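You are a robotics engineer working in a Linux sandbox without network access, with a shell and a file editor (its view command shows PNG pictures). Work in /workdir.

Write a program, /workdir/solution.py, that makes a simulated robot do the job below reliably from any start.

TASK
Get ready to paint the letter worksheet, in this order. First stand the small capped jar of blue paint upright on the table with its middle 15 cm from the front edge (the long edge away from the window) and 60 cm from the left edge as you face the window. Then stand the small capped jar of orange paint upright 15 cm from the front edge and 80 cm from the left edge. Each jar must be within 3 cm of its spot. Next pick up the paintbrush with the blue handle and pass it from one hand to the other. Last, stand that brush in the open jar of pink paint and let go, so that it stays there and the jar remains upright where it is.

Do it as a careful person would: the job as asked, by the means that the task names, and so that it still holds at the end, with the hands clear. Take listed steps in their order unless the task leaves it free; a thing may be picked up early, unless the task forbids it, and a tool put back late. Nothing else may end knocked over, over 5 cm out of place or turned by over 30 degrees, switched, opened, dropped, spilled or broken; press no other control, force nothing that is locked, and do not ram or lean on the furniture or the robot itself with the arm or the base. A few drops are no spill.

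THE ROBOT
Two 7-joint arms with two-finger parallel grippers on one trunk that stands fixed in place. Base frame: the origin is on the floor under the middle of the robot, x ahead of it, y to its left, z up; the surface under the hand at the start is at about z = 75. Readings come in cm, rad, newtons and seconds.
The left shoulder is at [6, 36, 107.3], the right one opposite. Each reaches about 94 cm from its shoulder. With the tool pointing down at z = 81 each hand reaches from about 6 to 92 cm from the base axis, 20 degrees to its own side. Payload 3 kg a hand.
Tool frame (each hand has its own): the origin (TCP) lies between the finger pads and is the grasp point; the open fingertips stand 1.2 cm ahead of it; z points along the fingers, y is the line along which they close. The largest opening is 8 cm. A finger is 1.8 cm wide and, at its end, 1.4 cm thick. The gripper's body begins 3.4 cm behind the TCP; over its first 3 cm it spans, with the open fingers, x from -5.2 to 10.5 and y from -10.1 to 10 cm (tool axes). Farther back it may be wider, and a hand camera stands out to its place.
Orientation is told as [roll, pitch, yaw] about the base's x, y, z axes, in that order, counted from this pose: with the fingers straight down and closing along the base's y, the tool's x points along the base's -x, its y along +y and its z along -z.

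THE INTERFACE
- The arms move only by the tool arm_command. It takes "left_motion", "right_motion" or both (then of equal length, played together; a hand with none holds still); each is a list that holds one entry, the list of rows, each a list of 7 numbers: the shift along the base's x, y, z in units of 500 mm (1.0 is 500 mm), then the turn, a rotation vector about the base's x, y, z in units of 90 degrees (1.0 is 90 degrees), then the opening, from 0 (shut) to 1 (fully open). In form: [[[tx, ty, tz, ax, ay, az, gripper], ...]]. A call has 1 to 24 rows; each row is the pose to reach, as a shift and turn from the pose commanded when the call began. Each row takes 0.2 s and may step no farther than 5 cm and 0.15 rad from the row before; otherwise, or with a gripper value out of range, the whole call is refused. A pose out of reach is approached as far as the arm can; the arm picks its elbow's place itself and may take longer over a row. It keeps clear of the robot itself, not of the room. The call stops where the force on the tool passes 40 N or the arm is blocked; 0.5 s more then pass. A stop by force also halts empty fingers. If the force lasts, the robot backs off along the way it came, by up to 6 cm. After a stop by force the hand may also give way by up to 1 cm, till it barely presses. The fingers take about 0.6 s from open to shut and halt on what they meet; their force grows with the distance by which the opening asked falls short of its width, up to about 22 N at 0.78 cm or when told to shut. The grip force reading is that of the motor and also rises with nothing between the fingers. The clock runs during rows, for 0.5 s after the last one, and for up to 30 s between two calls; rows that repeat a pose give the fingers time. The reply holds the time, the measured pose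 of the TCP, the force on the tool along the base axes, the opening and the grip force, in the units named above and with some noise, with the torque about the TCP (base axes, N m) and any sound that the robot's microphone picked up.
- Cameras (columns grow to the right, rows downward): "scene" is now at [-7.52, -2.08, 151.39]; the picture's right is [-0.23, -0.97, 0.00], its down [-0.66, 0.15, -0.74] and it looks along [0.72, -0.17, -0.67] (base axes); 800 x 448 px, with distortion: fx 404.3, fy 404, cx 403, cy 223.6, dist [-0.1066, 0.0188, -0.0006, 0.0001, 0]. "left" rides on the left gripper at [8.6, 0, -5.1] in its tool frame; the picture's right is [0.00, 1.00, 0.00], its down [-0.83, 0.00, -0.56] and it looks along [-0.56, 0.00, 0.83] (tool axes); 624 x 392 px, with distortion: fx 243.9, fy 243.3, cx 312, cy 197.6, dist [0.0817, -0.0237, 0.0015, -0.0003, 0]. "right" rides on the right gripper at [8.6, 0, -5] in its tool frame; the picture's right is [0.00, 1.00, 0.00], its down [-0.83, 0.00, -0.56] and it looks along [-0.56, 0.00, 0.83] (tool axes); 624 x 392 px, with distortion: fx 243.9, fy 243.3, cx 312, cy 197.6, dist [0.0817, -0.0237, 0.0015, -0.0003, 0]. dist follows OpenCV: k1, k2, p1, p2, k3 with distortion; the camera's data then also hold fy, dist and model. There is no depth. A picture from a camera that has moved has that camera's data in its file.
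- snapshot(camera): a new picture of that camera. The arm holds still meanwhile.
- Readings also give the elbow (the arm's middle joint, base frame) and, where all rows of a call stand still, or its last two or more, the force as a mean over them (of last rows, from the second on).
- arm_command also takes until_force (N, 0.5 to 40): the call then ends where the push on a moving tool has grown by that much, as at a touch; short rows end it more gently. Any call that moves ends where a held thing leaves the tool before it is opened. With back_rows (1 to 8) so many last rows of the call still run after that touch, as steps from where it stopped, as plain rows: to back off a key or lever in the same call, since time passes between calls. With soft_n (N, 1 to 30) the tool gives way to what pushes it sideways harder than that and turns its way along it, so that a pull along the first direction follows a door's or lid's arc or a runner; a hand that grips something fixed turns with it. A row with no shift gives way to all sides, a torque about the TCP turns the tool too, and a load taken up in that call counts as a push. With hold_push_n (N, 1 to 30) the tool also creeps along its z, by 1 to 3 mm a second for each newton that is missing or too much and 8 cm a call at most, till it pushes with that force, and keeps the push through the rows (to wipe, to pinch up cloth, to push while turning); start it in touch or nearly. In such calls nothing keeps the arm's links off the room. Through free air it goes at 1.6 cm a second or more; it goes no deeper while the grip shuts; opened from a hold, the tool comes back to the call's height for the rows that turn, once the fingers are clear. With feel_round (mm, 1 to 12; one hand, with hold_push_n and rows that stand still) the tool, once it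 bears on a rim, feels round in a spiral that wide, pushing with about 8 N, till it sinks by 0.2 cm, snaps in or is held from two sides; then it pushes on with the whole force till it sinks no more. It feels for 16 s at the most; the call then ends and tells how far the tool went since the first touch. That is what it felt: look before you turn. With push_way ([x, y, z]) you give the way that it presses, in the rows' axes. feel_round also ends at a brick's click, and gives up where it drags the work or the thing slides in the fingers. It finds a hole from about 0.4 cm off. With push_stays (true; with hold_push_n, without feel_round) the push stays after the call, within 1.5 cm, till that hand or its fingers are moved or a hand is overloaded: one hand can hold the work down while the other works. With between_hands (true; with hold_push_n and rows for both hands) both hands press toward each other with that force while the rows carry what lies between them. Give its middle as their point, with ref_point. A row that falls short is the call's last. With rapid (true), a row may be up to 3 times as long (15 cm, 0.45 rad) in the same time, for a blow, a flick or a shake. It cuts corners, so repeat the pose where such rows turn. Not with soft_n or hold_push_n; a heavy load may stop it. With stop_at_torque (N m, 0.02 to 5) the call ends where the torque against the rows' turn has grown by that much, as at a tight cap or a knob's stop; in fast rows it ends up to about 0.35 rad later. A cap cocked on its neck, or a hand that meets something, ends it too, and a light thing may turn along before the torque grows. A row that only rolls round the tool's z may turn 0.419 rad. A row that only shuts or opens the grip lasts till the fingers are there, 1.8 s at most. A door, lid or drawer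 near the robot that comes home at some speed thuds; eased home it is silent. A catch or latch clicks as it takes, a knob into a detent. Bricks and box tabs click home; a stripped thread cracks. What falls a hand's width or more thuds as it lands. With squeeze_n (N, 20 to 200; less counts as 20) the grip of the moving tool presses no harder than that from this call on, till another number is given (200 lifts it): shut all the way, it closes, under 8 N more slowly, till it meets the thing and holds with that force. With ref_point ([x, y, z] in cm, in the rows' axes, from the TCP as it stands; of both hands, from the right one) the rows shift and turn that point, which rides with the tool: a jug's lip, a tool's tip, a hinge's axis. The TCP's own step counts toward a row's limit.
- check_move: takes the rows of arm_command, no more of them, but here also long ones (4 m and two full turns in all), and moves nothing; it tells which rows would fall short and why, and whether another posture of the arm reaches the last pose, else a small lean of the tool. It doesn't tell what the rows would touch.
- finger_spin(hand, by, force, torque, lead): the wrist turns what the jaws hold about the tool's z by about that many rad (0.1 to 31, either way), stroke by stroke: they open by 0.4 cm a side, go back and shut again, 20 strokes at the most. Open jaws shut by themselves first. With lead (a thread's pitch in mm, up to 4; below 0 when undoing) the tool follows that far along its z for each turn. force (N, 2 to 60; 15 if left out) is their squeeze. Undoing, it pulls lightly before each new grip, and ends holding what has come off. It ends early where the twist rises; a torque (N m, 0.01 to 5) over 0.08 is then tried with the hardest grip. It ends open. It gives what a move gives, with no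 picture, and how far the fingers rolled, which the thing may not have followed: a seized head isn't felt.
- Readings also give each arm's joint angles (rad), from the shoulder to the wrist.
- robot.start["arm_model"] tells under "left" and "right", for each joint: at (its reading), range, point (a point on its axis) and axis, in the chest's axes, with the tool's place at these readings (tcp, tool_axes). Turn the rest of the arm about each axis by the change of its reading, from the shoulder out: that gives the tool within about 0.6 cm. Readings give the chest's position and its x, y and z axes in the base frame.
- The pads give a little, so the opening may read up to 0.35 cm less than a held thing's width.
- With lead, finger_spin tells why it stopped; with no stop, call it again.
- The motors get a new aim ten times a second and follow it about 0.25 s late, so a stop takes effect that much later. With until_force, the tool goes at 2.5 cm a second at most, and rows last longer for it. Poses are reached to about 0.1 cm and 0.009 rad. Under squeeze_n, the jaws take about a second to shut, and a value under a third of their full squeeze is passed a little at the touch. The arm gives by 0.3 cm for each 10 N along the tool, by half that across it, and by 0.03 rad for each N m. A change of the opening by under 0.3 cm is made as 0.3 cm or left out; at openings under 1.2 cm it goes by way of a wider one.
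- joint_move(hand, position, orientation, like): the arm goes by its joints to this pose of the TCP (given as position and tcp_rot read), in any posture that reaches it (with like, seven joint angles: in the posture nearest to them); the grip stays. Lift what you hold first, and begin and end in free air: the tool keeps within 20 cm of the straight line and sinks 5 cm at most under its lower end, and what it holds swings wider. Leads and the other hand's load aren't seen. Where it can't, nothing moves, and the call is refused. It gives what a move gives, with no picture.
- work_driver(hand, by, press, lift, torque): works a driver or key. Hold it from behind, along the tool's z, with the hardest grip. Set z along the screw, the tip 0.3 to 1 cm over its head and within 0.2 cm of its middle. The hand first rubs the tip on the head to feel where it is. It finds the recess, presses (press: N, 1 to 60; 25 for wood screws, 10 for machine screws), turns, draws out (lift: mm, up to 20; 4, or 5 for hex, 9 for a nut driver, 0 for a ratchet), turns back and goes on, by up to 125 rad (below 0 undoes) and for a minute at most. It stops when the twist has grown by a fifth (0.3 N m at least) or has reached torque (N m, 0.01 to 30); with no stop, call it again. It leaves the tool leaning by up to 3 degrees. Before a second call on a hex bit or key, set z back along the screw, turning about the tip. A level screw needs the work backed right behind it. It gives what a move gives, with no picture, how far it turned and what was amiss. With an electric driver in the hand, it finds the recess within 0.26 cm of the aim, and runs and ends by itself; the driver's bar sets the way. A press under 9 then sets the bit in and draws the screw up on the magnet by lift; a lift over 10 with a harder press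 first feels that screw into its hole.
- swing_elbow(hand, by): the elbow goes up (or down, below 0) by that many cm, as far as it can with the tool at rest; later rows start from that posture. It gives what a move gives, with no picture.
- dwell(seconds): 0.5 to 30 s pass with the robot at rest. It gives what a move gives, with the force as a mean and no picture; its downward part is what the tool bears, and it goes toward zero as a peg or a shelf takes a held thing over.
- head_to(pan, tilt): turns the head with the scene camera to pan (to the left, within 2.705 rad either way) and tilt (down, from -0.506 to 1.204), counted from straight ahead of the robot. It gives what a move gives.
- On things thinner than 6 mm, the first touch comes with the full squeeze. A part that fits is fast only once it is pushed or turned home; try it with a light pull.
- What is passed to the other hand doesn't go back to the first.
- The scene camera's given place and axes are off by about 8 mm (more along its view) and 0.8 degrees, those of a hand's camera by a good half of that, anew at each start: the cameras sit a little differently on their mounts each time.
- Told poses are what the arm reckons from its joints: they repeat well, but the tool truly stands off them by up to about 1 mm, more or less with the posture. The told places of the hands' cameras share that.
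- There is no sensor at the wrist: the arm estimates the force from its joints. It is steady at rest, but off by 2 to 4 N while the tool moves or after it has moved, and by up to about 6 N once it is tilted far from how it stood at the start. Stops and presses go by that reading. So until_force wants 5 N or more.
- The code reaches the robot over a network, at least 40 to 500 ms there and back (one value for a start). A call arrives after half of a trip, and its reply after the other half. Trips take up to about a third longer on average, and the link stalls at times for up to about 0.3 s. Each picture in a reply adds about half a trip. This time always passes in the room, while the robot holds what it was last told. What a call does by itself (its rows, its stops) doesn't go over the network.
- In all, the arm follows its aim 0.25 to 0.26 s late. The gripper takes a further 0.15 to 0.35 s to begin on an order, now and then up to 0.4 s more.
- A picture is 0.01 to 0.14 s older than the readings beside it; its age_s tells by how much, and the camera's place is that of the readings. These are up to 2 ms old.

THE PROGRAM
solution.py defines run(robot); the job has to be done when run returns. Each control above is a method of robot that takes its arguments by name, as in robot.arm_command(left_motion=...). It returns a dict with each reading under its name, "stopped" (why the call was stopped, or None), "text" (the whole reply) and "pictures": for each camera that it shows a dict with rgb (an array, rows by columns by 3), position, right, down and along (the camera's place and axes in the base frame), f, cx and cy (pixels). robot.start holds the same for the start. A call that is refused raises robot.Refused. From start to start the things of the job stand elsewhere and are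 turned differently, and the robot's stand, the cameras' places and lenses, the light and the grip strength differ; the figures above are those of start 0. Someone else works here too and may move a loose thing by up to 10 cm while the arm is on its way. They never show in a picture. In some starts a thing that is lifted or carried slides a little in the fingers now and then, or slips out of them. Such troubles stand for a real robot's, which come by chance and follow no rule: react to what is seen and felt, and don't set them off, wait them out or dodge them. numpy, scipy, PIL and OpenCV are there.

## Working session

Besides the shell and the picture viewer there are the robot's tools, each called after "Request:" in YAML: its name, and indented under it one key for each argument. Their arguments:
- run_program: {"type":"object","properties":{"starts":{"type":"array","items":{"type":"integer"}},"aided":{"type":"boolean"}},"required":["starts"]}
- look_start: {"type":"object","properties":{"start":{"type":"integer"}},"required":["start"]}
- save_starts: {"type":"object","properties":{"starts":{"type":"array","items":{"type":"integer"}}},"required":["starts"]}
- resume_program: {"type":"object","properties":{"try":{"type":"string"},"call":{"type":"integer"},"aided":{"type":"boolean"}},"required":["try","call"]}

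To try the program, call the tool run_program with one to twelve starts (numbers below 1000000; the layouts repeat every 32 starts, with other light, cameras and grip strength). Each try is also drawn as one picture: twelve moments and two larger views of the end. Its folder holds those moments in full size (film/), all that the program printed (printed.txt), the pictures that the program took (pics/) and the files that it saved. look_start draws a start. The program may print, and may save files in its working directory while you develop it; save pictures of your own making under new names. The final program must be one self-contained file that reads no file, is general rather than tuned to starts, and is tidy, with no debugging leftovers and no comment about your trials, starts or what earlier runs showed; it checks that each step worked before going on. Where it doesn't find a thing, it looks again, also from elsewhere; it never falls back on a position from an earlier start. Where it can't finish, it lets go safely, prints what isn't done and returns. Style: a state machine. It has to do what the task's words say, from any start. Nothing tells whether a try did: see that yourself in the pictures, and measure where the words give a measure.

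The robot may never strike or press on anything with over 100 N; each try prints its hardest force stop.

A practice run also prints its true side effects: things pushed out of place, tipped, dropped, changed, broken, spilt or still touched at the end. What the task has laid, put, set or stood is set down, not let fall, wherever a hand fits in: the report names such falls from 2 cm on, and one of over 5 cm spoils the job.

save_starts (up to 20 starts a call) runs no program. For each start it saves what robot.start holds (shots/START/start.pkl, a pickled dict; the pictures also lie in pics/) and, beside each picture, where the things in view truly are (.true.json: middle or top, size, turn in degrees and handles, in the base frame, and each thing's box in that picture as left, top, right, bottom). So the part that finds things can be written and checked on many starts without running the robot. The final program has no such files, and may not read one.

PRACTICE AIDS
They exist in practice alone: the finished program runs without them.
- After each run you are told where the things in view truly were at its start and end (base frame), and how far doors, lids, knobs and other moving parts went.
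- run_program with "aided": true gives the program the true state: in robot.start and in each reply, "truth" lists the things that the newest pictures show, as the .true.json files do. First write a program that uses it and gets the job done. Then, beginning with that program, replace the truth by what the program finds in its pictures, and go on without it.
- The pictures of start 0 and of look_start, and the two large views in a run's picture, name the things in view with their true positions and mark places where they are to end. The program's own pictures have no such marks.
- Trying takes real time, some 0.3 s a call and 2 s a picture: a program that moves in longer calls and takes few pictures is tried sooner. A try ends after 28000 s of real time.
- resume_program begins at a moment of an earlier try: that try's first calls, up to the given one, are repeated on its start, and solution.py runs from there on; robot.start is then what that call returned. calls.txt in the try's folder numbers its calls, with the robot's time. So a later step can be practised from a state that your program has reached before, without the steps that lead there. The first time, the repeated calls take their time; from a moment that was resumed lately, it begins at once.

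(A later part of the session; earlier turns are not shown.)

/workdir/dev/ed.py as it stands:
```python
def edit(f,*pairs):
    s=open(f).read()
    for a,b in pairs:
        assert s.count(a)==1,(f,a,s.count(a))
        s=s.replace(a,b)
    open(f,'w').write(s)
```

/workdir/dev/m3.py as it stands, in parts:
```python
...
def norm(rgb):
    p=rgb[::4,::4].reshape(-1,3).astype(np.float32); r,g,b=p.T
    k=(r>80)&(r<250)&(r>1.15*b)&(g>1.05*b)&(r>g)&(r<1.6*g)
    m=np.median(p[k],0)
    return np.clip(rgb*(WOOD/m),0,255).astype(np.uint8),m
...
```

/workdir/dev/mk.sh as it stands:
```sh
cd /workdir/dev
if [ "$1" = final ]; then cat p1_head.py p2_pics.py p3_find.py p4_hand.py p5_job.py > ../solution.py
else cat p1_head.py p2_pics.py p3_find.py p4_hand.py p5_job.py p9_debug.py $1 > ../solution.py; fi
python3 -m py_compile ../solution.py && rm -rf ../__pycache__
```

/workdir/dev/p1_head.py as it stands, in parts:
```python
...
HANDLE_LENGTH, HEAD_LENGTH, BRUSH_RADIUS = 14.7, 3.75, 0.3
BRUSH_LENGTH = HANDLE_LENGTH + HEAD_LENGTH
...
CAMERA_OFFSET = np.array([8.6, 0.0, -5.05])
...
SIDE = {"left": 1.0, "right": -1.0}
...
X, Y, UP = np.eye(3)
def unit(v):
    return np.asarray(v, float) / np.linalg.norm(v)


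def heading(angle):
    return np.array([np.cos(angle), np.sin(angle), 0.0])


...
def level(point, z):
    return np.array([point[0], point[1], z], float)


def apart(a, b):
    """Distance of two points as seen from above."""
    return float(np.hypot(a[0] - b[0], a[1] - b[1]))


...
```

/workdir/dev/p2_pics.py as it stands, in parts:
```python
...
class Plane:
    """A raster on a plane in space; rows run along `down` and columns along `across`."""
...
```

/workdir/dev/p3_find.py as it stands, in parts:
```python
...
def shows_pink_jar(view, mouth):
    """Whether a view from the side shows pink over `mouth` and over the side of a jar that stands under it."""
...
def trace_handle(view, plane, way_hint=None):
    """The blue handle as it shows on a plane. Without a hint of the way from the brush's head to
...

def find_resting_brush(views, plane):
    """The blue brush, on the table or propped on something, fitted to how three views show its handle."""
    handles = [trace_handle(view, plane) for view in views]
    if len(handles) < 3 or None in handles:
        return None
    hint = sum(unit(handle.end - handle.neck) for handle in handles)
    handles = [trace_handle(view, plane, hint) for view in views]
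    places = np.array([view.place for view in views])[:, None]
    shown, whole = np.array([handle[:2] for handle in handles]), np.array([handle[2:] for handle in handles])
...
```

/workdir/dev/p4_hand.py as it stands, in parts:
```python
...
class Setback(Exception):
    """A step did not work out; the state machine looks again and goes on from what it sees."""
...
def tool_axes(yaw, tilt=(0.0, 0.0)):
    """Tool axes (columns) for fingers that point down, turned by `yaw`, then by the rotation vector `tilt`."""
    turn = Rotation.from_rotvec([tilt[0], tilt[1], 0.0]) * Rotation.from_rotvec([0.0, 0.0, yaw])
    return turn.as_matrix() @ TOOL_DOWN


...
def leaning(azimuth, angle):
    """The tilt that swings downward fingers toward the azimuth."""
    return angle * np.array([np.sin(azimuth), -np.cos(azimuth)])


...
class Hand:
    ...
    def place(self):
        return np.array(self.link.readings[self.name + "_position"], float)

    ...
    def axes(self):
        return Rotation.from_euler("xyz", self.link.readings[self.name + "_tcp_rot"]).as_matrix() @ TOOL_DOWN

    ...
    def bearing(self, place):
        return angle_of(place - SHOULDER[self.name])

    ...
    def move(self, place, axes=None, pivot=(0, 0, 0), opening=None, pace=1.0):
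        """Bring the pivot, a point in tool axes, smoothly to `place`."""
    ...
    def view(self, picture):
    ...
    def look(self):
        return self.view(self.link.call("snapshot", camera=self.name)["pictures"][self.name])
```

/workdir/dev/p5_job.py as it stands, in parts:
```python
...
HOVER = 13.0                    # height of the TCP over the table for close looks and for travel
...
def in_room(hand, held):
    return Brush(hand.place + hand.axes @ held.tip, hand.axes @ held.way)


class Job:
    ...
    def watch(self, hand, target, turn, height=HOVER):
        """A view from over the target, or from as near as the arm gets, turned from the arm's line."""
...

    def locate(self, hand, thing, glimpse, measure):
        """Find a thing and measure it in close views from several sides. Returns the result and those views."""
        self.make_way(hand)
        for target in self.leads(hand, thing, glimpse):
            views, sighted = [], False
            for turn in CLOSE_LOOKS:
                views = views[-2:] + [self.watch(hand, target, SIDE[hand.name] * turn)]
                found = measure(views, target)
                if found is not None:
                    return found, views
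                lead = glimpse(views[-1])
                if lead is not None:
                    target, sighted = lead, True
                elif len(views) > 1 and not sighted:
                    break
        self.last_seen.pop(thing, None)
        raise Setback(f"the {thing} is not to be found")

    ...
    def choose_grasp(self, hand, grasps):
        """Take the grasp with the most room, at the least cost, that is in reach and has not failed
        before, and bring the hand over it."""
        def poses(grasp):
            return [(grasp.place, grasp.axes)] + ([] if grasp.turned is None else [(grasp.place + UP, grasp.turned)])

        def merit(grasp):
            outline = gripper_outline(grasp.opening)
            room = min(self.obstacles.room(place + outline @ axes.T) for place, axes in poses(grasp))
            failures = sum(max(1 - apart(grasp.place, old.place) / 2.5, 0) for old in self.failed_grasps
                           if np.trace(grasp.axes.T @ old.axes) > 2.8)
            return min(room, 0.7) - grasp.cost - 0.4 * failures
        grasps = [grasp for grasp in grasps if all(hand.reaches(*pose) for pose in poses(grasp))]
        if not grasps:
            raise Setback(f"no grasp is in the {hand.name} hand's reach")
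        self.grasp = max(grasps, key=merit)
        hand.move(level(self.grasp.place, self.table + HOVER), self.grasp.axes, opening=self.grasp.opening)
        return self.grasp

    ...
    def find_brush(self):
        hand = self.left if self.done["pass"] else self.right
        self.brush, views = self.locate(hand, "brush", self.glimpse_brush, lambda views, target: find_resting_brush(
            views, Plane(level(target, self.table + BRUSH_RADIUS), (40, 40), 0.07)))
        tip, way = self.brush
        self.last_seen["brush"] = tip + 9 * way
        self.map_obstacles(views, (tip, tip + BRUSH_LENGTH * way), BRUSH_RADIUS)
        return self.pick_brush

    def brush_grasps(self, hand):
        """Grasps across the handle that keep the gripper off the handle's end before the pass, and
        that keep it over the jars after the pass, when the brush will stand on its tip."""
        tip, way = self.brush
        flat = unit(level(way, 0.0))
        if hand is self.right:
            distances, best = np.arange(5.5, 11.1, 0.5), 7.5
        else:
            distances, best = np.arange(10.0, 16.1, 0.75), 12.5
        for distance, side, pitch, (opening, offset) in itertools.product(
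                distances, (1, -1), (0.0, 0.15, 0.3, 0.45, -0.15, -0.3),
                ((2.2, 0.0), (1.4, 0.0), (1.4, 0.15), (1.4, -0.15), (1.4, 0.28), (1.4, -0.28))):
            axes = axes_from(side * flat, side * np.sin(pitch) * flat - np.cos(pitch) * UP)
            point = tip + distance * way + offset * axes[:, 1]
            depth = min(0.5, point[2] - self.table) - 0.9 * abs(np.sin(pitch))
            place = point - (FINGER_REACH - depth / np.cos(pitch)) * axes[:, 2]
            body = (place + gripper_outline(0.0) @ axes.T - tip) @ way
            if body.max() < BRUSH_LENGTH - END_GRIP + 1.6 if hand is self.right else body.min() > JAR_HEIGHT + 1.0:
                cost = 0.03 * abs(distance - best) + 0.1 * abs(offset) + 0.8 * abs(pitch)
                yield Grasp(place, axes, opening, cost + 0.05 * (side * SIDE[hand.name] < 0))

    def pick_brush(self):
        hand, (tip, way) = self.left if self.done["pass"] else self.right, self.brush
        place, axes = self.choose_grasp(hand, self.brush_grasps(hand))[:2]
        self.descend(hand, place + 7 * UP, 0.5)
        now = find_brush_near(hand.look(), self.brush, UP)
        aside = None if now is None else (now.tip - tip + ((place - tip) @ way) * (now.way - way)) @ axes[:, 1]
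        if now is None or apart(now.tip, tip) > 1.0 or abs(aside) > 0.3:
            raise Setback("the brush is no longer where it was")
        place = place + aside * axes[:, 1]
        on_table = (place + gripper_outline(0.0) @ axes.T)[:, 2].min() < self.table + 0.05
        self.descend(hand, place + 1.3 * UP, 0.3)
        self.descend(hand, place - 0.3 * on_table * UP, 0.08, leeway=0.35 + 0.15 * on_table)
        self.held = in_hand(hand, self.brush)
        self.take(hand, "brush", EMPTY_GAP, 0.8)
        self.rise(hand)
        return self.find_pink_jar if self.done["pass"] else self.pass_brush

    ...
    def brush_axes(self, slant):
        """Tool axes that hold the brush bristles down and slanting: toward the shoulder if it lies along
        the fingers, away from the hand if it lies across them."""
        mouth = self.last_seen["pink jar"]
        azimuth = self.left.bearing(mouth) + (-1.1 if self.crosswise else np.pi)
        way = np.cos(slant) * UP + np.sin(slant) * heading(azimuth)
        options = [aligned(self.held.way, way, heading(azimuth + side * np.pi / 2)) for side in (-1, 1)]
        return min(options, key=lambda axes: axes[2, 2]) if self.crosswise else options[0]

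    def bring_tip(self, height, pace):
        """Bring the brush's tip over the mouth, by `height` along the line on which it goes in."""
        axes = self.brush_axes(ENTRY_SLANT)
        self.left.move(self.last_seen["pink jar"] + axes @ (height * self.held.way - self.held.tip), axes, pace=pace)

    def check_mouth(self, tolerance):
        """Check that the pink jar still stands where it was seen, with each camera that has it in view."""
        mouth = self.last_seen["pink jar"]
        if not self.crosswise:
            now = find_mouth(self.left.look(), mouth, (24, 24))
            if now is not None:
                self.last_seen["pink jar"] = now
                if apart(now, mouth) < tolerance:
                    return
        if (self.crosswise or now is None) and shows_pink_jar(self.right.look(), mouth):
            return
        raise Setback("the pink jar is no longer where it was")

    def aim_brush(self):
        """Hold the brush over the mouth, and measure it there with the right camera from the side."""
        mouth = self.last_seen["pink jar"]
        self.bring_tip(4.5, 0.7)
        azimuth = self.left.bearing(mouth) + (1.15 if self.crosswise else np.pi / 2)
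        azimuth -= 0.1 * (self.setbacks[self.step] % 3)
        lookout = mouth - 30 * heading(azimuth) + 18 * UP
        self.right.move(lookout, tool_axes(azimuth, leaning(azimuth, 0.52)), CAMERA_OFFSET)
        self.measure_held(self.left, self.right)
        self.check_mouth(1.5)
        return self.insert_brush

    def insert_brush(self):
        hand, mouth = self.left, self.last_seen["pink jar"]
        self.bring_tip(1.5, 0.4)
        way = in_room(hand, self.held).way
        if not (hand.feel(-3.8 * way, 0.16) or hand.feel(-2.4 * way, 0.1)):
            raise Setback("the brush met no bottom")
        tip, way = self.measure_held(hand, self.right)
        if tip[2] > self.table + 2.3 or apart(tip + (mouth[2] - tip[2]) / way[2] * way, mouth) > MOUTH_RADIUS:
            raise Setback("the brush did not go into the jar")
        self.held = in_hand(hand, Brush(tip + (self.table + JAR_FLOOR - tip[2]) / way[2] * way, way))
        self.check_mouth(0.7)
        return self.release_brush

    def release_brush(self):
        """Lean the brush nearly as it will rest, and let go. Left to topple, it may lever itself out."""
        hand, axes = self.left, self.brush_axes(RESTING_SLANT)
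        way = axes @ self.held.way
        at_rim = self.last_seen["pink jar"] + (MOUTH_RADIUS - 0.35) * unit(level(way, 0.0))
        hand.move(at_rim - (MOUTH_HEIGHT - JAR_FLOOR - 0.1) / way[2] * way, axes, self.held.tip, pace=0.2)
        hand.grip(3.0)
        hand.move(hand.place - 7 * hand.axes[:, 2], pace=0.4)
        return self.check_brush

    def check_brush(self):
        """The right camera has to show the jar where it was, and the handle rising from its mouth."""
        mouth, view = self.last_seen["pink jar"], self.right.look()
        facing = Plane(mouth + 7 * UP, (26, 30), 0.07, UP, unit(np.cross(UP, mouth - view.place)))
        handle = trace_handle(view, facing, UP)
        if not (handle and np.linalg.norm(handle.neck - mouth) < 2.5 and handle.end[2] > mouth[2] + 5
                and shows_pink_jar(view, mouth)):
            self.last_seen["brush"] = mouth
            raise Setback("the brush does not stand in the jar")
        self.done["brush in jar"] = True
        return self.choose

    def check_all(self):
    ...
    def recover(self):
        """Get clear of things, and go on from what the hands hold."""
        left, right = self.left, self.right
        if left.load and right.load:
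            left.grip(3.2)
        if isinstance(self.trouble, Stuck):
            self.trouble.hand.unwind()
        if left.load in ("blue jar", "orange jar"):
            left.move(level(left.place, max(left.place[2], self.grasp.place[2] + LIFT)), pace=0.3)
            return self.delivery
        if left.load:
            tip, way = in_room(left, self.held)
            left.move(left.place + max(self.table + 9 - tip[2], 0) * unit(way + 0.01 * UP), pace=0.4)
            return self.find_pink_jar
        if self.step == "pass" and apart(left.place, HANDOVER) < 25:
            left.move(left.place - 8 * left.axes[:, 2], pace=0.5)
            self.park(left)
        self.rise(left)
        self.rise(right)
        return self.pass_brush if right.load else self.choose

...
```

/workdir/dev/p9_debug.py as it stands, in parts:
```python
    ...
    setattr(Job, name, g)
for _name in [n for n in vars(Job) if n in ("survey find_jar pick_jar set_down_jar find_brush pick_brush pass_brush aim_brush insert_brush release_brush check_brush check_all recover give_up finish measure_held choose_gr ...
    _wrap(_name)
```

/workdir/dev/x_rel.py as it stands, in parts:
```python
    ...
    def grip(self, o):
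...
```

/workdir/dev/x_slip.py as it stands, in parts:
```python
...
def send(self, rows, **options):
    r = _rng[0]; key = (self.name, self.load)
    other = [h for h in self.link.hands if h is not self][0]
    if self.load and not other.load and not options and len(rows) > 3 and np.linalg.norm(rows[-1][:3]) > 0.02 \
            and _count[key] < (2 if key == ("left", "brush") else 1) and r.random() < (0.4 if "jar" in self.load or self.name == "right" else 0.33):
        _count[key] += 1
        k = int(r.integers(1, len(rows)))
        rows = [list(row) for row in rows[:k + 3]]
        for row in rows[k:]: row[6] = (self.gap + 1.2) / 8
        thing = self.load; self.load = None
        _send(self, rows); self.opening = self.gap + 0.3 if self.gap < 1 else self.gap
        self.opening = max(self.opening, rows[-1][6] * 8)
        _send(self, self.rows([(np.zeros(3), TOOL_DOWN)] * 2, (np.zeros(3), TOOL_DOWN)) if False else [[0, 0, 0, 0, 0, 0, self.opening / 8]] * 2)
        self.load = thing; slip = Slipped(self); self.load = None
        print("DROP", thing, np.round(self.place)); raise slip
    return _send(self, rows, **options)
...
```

```bash
cd /workdir/dev; python3 - <<'E'
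from ed import edit
edit('p5_job.py',
('leeway=0.35 + 0.15 * on_table)','leeway=0.8 if on_table else 0.3)'),
('''    def locate(self, hand, thing, glimpse, measure):''','''    def locate(self, hand, thing, glimpse, measure, height=HOVER):'''),
('self.watch(hand, target, SIDE[hand.name] * turn)]','self.watch(hand, target, SIDE[hand.name] * turn, height)]'),
('''        hand = self.left if self.done["pass"] else self.right
        self.brush, views = self.locate(hand, "brush", self.glimpse_brush, lambda views, target: find_resting_brush(
            views, Plane(level(target, self.table + BRUSH_RADIUS), (40, 40), 0.07)))
''','''        """Find the brush. If it fell after the pass, it stays with the left hand, and it may stand in a jar."""
        hand, height = (self.left, BRUSH_LENGTH) if self.done["pass"] else (self.right, HOVER)
        self.brush, views = self.locate(hand, "brush", self.glimpse_brush, lambda views, target: find_resting_brush(
            views, Plane(level(target, self.table + BRUSH_RADIUS), (40, 40), 0.07)), height)
'''),
('''        hand.move(level(self.grasp.place, self.table + HOVER), self.grasp.axes, opening=self.grasp.opening)
''','''        place, axes, opening = self.grasp[:3]
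        hand.move(level(place, max(self.table + HOVER, place[2] + 8)), axes, opening=opening)
'''),
('''                cost = 0.03 * abs(distance - best) + 0.1 * abs(offset) + 0.8 * abs(pitch)
''','''                overhang = max((BRUSH_LENGTH - distance) * way[2] - 3.0, 0)
                cost = 0.03 * abs(distance - best) + 0.1 * abs(offset) + 0.8 * abs(pitch) + 0.3 * overhang
'''),
('''        mouth = self.last_seen["pink jar"]
        self.bring_tip(4.5, 0.7)
        azimuth = self.left.bearing(mouth) + (1.15 if self.crosswise else np.pi / 2)
        azimuth -= 0.1 * (self.setbacks[self.step] % 3)
        lookout = mouth - 30 * heading(azimuth) + 18 * UP
        self.right.move(lookout, tool_axes(azimuth, leaning(azimuth, 0.52)), CAMERA_OFFSET)
''','''        self.bring_tip(4.5, 0.7)
        self.face_mouth(-0.1 * (self.setbacks[self.step] % 3))
'''),
('''    def check_mouth(self, tolerance):''','''    def face_mouth(self, turn):
        """Bring the right camera to where it sees the pink jar and the brush's slant from the side."""
        mouth = self.last_seen["pink jar"]
        azimuth = self.left.bearing(mouth) + (1.15 if self.crosswise else np.pi / 2) + turn
        lookout = mouth - 30 * heading(azimuth) + 18 * UP
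        self.right.move(lookout, tool_axes(azimuth, leaning(azimuth, 0.52)), CAMERA_OFFSET)

    def check_mouth(self, tolerance):'''),
('''        return self.release_brush

    def release_brush(self):
        """Lean the brush nearly as it will rest, and let go. Left to topple, it may lever itself out."""''',
'''        return self.lean_brush

    def lean_brush(self):
        """Lean the brush nearly as it will rest. Left to topple onto the rim, it may lever itself out."""'''),
('''        hand.grip(3.0)
        hand.move(hand.place - 7 * hand.axes[:, 2], pace=0.4)
        return self.check_brush
''','''        return self.release_brush

    def release_brush(self):
        self.left.grip(3.0)
        self.left.move(self.left.place - 7 * self.left.axes[:, 2], pace=0.4)
        return self.check_brush
'''),
('''        mouth, view = self.last_seen["pink jar"], self.right.look()
        facing = Plane(mouth + 7 * UP, (26, 30), 0.07, UP, unit(np.cross(UP, mouth - view.place)))
        handle = trace_handle(view, facing, UP)
        if not (handle and np.linalg.norm(handle.neck - mouth) < 2.5 and handle.end[2] > mouth[2] + 5
                and shows_pink_jar(view, mouth)):
            self.last_seen["brush"] = mouth
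            raise Setback("the brush does not stand in the jar")
        self.done["brush in jar"] = True
        return self.choose
''','''        mouth = self.last_seen["brush"] = self.last_seen["pink jar"]
        for turn in (0.0, -0.25):
            self.face_mouth(turn)
            if shows_standing_brush(self.right.look(), mouth):
                self.done["brush in jar"] = True
                return self.choose
        raise Setback("the brush does not stand in the jar")
'''),
('''        if self.step == "pass" and apart(''','''        if isinstance(self.trouble, Slipped) and self.step == "brush in jar" and "pink jar" in self.last_seen:
            if np.linalg.norm(in_room(left, self.held).tip - self.last_seen["pink jar"]) < 6:
                return self.release_brush
        if self.step == "pass" and apart('''),
)
edit('p3_find.py',
('''def find_resting_brush(''','''def shows_standing_brush(view, mouth):
    """Whether a view from the side shows the pink jar under `mouth`, and the blue handle rising from it."""
    facing = Plane(mouth + 7 * UP, (26, 30), 0.07, UP, unit(np.cross(UP, mouth - view.place)))
    handle = trace_handle(view, facing, UP)
    return (handle is not None and np.linalg.norm(handle.neck - mouth) < 2.5 and handle.end[2] > mouth[2] + 6
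            and shows_pink_jar(view, mouth))


def find_resting_brush('''))
edit('p9_debug.py',('release_brush check_brush','lean_brush release_brush check_brush'))
E
sh mk.sh x_slip.py; grep -v snapshot ../runs/017_start34/log.txt | grep -B4 "^!! pick_jar" | sed 's/ q \[.*\] \(None\|stopped in row [0-9]*\)/ \1/' | cut -c1-190 | tail -12;  grep -v snapshot ../runs/017_start59/log.txt | grep -B7 "^!! pick_jar the left hand met" | sed 's/ q \[.*\] \(None\|stopped in row [0-9]*\).*/ \1/' | cut -c1-150; ./sq 017_start59 'lost the orange' 400
```

```text
--
72 left t 178.6 [72.12  0.42 81.59] gap 4.6 F [0.2, -0.3, 1.4] None []
74 left t 182.8 [72.13  0.44 77.62] gap 4.6 F [1.3, -1.2, 1.1] None []
75 left t 184.7 [72.13  0.43 77.64] gap 3.2 F [1.0, -1.1, 1.8] None []
76 left t 186.4 [72.1   0.41 81.95] gap 2.18 F [1.2, -0.4, -0.9] stopped in row 5 (left hand): the held thing left the tool; the commanded pose is now the measured one ['stopped in row 5 (le
!! pick_jar the left hand lost the orange jar
--
83 left t 202.8 [72.81 -0.11 81.55] gap 4.6 F [-0.3, -0.8, 2.1] None []
85 left t 206.9 [72.8  -0.19 77.61] gap 4.6 F [1.0, 0.2, 2.5] None []
86 left t 208.3 [72.8  -0.18 77.6 ] gap 3.16 F [1.1, 0.2, 2.6] None []
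87 left t 209.9 [72.79 -0.18 81.89] gap 0.0 F [-0.2, -0.5, 0.4] stopped in row 5 (left hand): the held thing left the tool; the commanded pose is now the measured one ['stopped in row 5 (lef
!! pick_jar the left hand lost the orange jar
71 left t 188.1 [60.64 -0.21 88.08] gap 8.01 F [-2.8, 0.5, -0.6] None
Jar(middle=array([61.12, -2.17, 76.93]), axis=array([0., 0., 1.]))
>> pick_jar
>> choose_grasp
73 left t 192.1 [61.05 -2.2  88.06] gap 4.6 F [-2.7, 2.1, -2.3] None
[61.12 -2.17 77.67] -0.61 [0. 0.] 4.6 0.0 room 0.8
74 left t 195.2 [61.15 -2.16 83.33] gap 4.6 F [-1.7, 1.8, -1.1] stopped in row 11
!! pick_jar the left hand met something on the way down
!! set_down_jar the left hand lost the orange jar >> find_jar 70l 72l >> pick_jar [61.12 -2.17 77.67] -0.61 [0. 0.] 4.6 0.0 room 0.8 !! pick_jar the left hand met something on the way down >> find_jar 77l 79l >> pick_jar [61.09 -2.18 77.67] -0.01 [0. 0.] 4.6 0.03 room 0.84 82l >> set_down_jar >> find_jar 93l 95l >> find_brush 98r 100r 102r Brush(tip=([ 43.71, -34.79, 75.37]), way=([-0.02, 1. , 0. 
```

```bash
cd /workdir/dev; sed -i 's/and not options and len/and (not options or self.load == "brush") and len/; s/else 0.33):/else 0.22):/; s/(0.4 if "jar" in self.load or self.name == "right"/(0.3 if self.name == "right" else 0.15 if "jar" in self.load/' x_slip.py; grep -n "r.random" x_slip.py; sh mk.sh x_slip.py
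```

```text
15:            and _count[key] < (2 if key == ("left", "brush") else 1) and r.random() < (0.3 if self.name == "right" else 0.15 if "jar" in self.load else 0.22):
```

Request:
run_program:
  starts: [33,38,58,61,62,63,64,65,66,67]

```text
start 33: the program ran to its end; ended at 346 s after 139 calls; force stops 0; side effects: none; picture: runs/024_start33/film.png
truly, at the start (base frame, cm): 
truly, at the end (base frame, cm): paint jar middle [49.2, 16.7, 76.8], turned -55.0 degrees; painting table top [75.0, 5.0, 75.0], turned -90.0 degrees; paint jar middle [49.0, -3.3, 76.8], turned 152.0 degrees; round brush middle [76.7, 15.6, 83.2], turned -16.0 degrees; paint jar middle [80.4, 14.5, 76.8], turned -87.0 degrees; number block middle [64.9, 48.0, 76.7], turned -93.0 degrees; number block middle [64.5, 54.2, 76.7], turned -78.0 degrees; number block middle [64.9, 60.4, 76.7], turned -95.0 degrees; crayon middle [68.0, 40.5, 75.4], turned 3.0 degrees; letter block middle [71.0, 48.6, 76.7], turned -86.0 degrees; crayon middle [68.6, 38.1, 75.4], turned -4.0 degrees; jar cap middle [49.2, 16.7, 78.3], turned -55.0 degrees; crayon middle [68.0, 35.7, 75.4], turned 2.0 degrees; shape worksheet middle [72.5, -45.0, 75.0], its own corners [[61.5, -30.5, 75.0], [62.5, -60.2, 75.0], [83.5, -59.5, 75.0], [82.5, -29.8, 75.0]], 100% lying open; letter block middle [71.4, 54.8, 76.7], turned -99.0 degrees; crayon middle [68.6, 33.3, 75.4], turned -2.0 degrees
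set_down_jar: the left hand lost the orange jar
DROP brush [ 50. -19.  89.]
pass_brush: the right hand lost the brush
DROP brush [78. 15. 94.]
insert_brush: the left hand lost the brush
The job is done.

start 38: the program ran to its end; ended at 395 s after 157 calls; force stops 0; side effects: none; picture: runs/024_start38/film.png
truly, at the start (base frame, cm): 
truly, at the end (base frame, cm): paint jar middle [49.1, 11.8, 76.8], turned -55.0 degrees; painting table top [75.0, 0.0, 75.0], turned -90.0 degrees; paint jar middle [49.2, -8.2, 76.8], turned 152.0 degrees; round brush middle [79.3, 4.8, 83.2], turned 96.0 degrees; paint jar middle [78.9, 8.6, 76.8], turned -90.0 degrees; number block middle [64.5, 49.2, 76.7], turned -78.0 degrees; number block middle [64.9, 43.0, 76.7], turned -93.0 degrees; number block middle [64.9, 55.4, 76.7], turned -95.0 degrees; letter block middle [71.0, 43.6, 76.7], turned -86.0 degrees; crayon middle [68.0, 35.5, 75.4], turned 3.0 degrees; letter block middle [71.4, 49.8, 76.7], turned -99.0 degrees; letter block middle [71.0, 56.0, 76.7], turned -83.0 degrees; shape worksheet middle [72.5, -50.0, 75.0], its own corners [[61.5, -35.5, 75.0], [62.5, -65.2, 75.0], [83.5, -64.5, 75.0], [82.5, -34.8, 75.0]], 100% lying open; crayon middle [68.6, 33.1, 75.4], turned -4.0 degrees; crayon middle [68.0, 30.7, 75.4], turned 2.0 degrees; crayon middle [68.6, 28.3, 75.4], turned -2.0 degrees
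DROP orange jar [72.  1. 82.]
pick_jar: the left hand lost the orange jar
DROP brush [ 51. -20.  81.]
pick_brush: the right hand lost the brush
DROP brush [ 76.   9. 101.]
find_pink_jar: the left hand lost the brush
DROP brush [79.  7. 92.]
insert_brush: the left hand lost the brush
The job is done.

start 58: the program ran to its end; ended at 467 s after 186 calls; force stops 0; side effects: brush was dropped, not set down; picture: runs/024_start58/film.png
truly, at the start (base frame, cm): 
truly, at the end (base frame, cm): 
pick_jar: the left hand lost the blue jar
DROP blue jar [67. 13. 82.]
pick_jar: the left hand lost the blue jar
DROP brush [ 46. -20.  89.]
pass_brush: the right hand lost the brush
find_pink_jar: the left hand lost the brush
DROP brush [71. 13. 93.]
find_pink_jar: the left hand lost the brush
The job is done.

start 61: the program ran to its end; ended at 389 s after 141 calls; force stops 0; side effects: none; picture: runs/024_start61/film.png
truly, at the start (base frame, cm): 
truly, at the end (base frame, cm): paint jar middle [44.2, 16.8, 76.8], turned -55.0 degrees; painting table top [70.0, 5.0, 75.0], turned -90.0 degrees; paint jar middle [44.1, -3.2, 76.8], turned 148.0 degrees; round brush middle [72.2, 13.1, 83.2], turned -19.0 degrees; paint jar middle [75.9, 11.9, 76.8], turned -180.0 degrees; number block middle [59.9, 48.0, 76.7], turned -93.0 degrees; number block middle [59.5, 54.2, 76.7], turned -78.0 degrees; number block middle [59.9, 60.4, 76.7], turned -95.0 degrees; crayon middle [63.0, 40.5, 75.4], turned 3.0 degrees; letter block middle [66.0, 48.6, 76.7], turned -86.0 degrees; crayon middle [63.6, 38.1, 75.4], turned -4.0 degrees; crayon middle [63.0, 35.7, 75.4], turned 2.0 degrees; shape worksheet middle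 [67.5, -45.0, 75.0], its own corners [[56.5, -30.5, 75.0], [57.5, -60.2, 75.0], [78.5, -59.5, 75.0], [77.5, -29.8, 75.0]], 100% lying open; letter block middle [66.4, 54.8, 76.7], turned -99.0 degrees; crayon middle [63.6, 33.3, 75.4], turned -2.0 degrees; letter block middle [66.0, 61.0, 76.7], turned -83.0 degrees
DROP blue jar [62.  7. 82.]
pick_jar: the left hand lost the blue jar
DROP brush [ 50. -10.  88.]
pick_brush: the right hand lost the brush
The job is done.

start 62: the program ran to its end; ended at 267 s after 114 calls; force stops 0; side effects: none; picture: runs/024_start62/film.png
truly, at the start (base frame, cm): 
truly, at the end (base frame, cm): paint jar middle [44.4, 21.7, 76.8], turned -55.0 degrees; painting table top [70.0, 10.0, 75.0], turned -90.0 degrees; paint jar middle [44.2, 1.7, 76.8], turned 148.0 degrees; round brush middle [70.3, 19.7, 83.2], turned -16.0 degrees; paint jar middle [74.0, 18.6, 76.8], turned -89.0 degrees; number block middle [59.9, 53.0, 76.7], turned -93.0 degrees; number block middle [59.5, 59.2, 76.7], turned -78.0 degrees; crayon middle [63.0, 45.5, 75.4], turned 3.0 degrees; jar cap middle [44.4, 21.7, 78.3], turned -55.0 degrees; crayon middle [63.6, 43.1, 75.4], turned -4.0 degrees; crayon middle [63.0, 40.7, 75.4], turned 2.0 degrees; number block middle [59.9, 65.4, 76.7], turned -95.0 degrees; crayon middle [63.6, 38.3, 75.4], turned -2.0 degrees; letter block middle [66.0, 53.6, 76.7], turned -86.0 degrees; shape worksheet middle [67.5, -40.0, 75.0], its own corners [[56.5, -25.5, 75.0], [57.5, -55.2, 75.0], [78.5, -54.5, 75.0], [77.5, -24.8, 75.0]], 100% lying open; letter block middle [66.4, 59.8, 76.7], turned -99.0 degrees
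DROP brush [69. 20. 90.]
lean_brush: the left hand lost the brush
The job is done.

start 63: the program ran to its end; ended at 357 s after 153 calls; force stops 0; side effects: none; picture: runs/024_start63/film.png
truly, at the start (base frame, cm): 
truly, at the end (base frame, cm): paint jar middle [44.2, 21.8, 76.8], turned -54.0 degrees; painting table top [70.0, 10.0, 75.0], turned -90.0 degrees; paint jar middle [44.2, 1.9, 76.8], turned 149.0 degrees; round brush middle [70.6, 19.5, 83.2], turned -14.0 degrees; paint jar middle [74.3, 18.6, 76.8], turned -90.0 degrees; number block middle [59.9, 53.0, 76.7], turned -93.0 degrees; number block middle [59.5, 59.2, 76.7], turned -78.0 degrees; crayon middle [63.0, 45.5, 75.4], turned 3.0 degrees; jar cap middle [44.2, 21.8, 78.3], turned -54.0 degrees; crayon middle [63.6, 43.1, 75.4], turned -4.0 degrees; crayon middle [63.0, 40.7, 75.4], turned 2.0 degrees; number block middle [59.9, 65.4, 76.7], turned -95.0 degrees; crayon middle [63.6, 38.3, 75.4], turned -2.0 degrees; letter block middle [66.0, 53.6, 76.7], turned -86.0 degrees; shape worksheet middle [67.5, -40.0, 75.0], its own corners [[56.5, -25.5, 75.0], [57.5, -55.2, 75.0], [78.5, -54.5, 75.0], [77.5, -24.8, 75.0]], 100% lying open; letter block middle [66.4, 59.8, 76.7], turned -99.0 degrees
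DROP blue jar [52. 18. 82.]
set_down_jar: the left hand lost the blue jar
pick_jar: the left hand lost the orange jar
DROP brush [ 49. -19.  88.]
pick_brush: the right hand lost the brush
The job is done.

start 64: the program ran to its end; ended at 374 s after 138 calls; force stops 0; side effects: none; picture: runs/024_start64/film.png
truly, at the start (base frame, cm): 
truly, at the end (base frame, cm): paint jar middle [44.2, 21.6, 76.8], turned -55.0 degrees; painting table top [70.0, 10.0, 75.0], turned -90.0 degrees; paint jar middle [44.1, 1.6, 76.8], turned 147.0 degrees; round brush middle [72.2, 19.0, 83.2], turned -15.0 degrees; paint jar middle [75.9, 18.0, 76.8], turned -130.0 degrees; number block middle [59.9, 53.0, 76.7], turned -93.0 degrees; number block middle [59.5, 59.2, 76.7], turned -78.0 degrees; crayon middle [63.0, 45.5, 75.4], turned 3.0 degrees; jar cap middle [44.2, 21.6, 78.3], turned -55.0 degrees; crayon middle [63.6, 43.1, 75.4], turned -4.0 degrees; crayon middle [63.0, 40.7, 75.4], turned 2.0 degrees; number block middle [59.9, 65.4, 76.7], turned -95.0 degrees; crayon middle [63.6, 38.3, 75.4], turned -2.0 degrees; letter block middle [66.0, 53.6, 76.7], turned -86.0 degrees; shape worksheet middle [67.5, -40.0, 75.0], its own corners [[56.5, -25.5, 75.0], [57.5, -55.2, 75.0], [78.5, -54.5, 75.0], [77.5, -24.8, 75.0]], 100% lying open; letter block middle [66.4, 59.8, 76.7], turned -99.0 degrees
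DROP blue jar [62. 12. 82.]
pick_jar: the left hand lost the blue jar
DROP orange jar [44.  2. 82.]
set_down_jar: the left hand lost the orange jar
The job is done.

start 65: the program ran to its end; ended at 373 s after 150 calls; force stops 0; side effects: none; picture: runs/024_start65/film.png
truly, at the start (base frame, cm): 
truly, at the end (base frame, cm): paint jar middle [49.2, 16.9, 76.8], turned -55.0 degrees; painting table top [75.0, 5.0, 75.0], turned -90.0 degrees; paint jar middle [49.1, -3.2, 76.8], turned 146.0 degrees; round brush middle [76.4, 15.7, 83.3], turned -15.0 degrees; paint jar middle [80.5, 14.5, 76.8], turned -87.0 degrees; number block middle [64.9, 48.0, 76.7], turned -93.0 degrees; number block middle [64.5, 54.2, 76.7], turned -78.0 degrees; number block middle [64.9, 60.4, 76.7], turned -95.0 degrees; crayon middle [68.0, 40.5, 75.4], turned 3.0 degrees; letter block middle [71.0, 48.6, 76.7], turned -86.0 degrees; crayon middle [68.6, 38.1, 75.4], turned -4.0 degrees; jar cap middle [49.2, 16.9, 78.3], turned -55.0 degrees; crayon middle [68.0, 35.7, 75.4], turned 2.0 degrees; shape worksheet middle [72.5, -45.0, 75.0], its own corners [[61.5, -30.5, 75.0], [62.5, -60.2, 75.0], [83.5, -59.5, 75.0], [82.5, -29.8, 75.0]], 100% lying open; letter block middle [71.4, 54.8, 76.7], turned -99.0 degrees; crayon middle [68.6, 33.3, 75.4], turned -2.0 degrees
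DROP blue jar [67.  7. 81.]
pick_jar: the left hand lost the blue jar
DROP orange jar [72.  6. 82.]
pick_jar: the left hand lost the orange jar
DROP brush [ 57. -16.  88.]
pick_brush: the right hand lost the brush
DROP brush [78. 15. 92.]
insert_brush: the left hand lost the brush
The job is done.

start 66: the program ran to its end; ended at 308 s after 122 calls; force stops 0; side effects: none; picture: runs/024_start66/film.png
truly, at the start (base frame, cm): 
truly, at the end (base frame, cm): paint jar middle [49.2, 11.9, 76.8], turned -55.0 degrees; painting table top [75.0, 0.0, 75.0], turned -90.0 degrees; paint jar middle [49.1, -8.1, 76.8], turned 148.0 degrees; round brush middle [75.2, 10.0, 83.2], turned -20.0 degrees; paint jar middle [78.8, 8.7, 76.8], turned -90.0 degrees; number block middle [64.5, 49.2, 76.7], turned -78.0 degrees; number block middle [64.9, 43.0, 76.7], turned -93.0 degrees; number block middle [64.9, 55.4, 76.7], turned -95.0 degrees; letter block middle [71.0, 43.6, 76.7], turned -86.0 degrees; crayon middle [68.0, 35.5, 75.4], turned 3.0 degrees; letter block middle [71.4, 49.8, 76.7], turned -99.0 degrees; letter block middle [71.0, 56.0, 76.7], turned -83.0 degrees; shape worksheet middle [72.5, -50.0, 75.0], its own corners [[61.5, -35.5, 75.0], [62.5, -65.2, 75.0], [83.5, -64.5, 75.0], [82.5, -34.8, 75.0]], 100% lying open; crayon middle [68.6, 33.1, 75.4], turned -4.0 degrees; crayon middle [68.0, 30.7, 75.4], turned 2.0 degrees; crayon middle [68.6, 28.3, 75.4], turned -2.0 degrees
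DROP brush [ 58. -10.  80.]
pick_brush: the right hand lost the brush
DROP brush [75. 10. 99.]
aim_brush: the left hand lost the brush
The job is done.

start 67: the program ran to its end; ended at 284 s after 111 calls; force stops 0; side effects: none; picture: runs/024_start67/film.png
truly, at the start (base frame, cm): 
truly, at the end (base frame, cm): paint jar middle [49.3, 16.8, 76.8], turned -55.0 degrees; painting table top [75.0, 5.0, 75.0], turned -90.0 degrees; paint jar middle [49.3, -3.3, 76.8], turned 148.0 degrees; round brush middle [75.1, 14.8, 83.2], turned -17.0 degrees; paint jar middle [78.8, 13.7, 76.8], turned -90.0 degrees; number block middle [64.9, 48.0, 76.7], turned -93.0 degrees; number block middle [64.5, 54.2, 76.7], turned -78.0 degrees; number block middle [64.9, 60.4, 76.7], turned -95.0 degrees; crayon middle [68.0, 40.5, 75.4], turned 3.0 degrees; letter block middle [71.0, 48.6, 76.7], turned -86.0 degrees; crayon middle [68.6, 38.1, 75.4], turned -4.0 degrees; jar cap middle [49.3, 16.8, 78.3], turned -55.0 degrees; crayon middle [68.0, 35.7, 75.4], turned 2.0 degrees; shape worksheet middle [72.5, -45.0, 75.0], its own corners [[61.5, -30.5, 75.0], [62.5, -60.2, 75.0], [83.5, -59.5, 75.0], [82.5, -29.8, 75.0]], 100% lying open; letter block middle [71.4, 54.8, 76.7], turned -99.0 degrees; crayon middle [68.6, 33.3, 75.4], turned -2.0 degrees
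DROP brush [76. 15. 95.]
insert_brush: the left hand lost the brush
The job is done.
```

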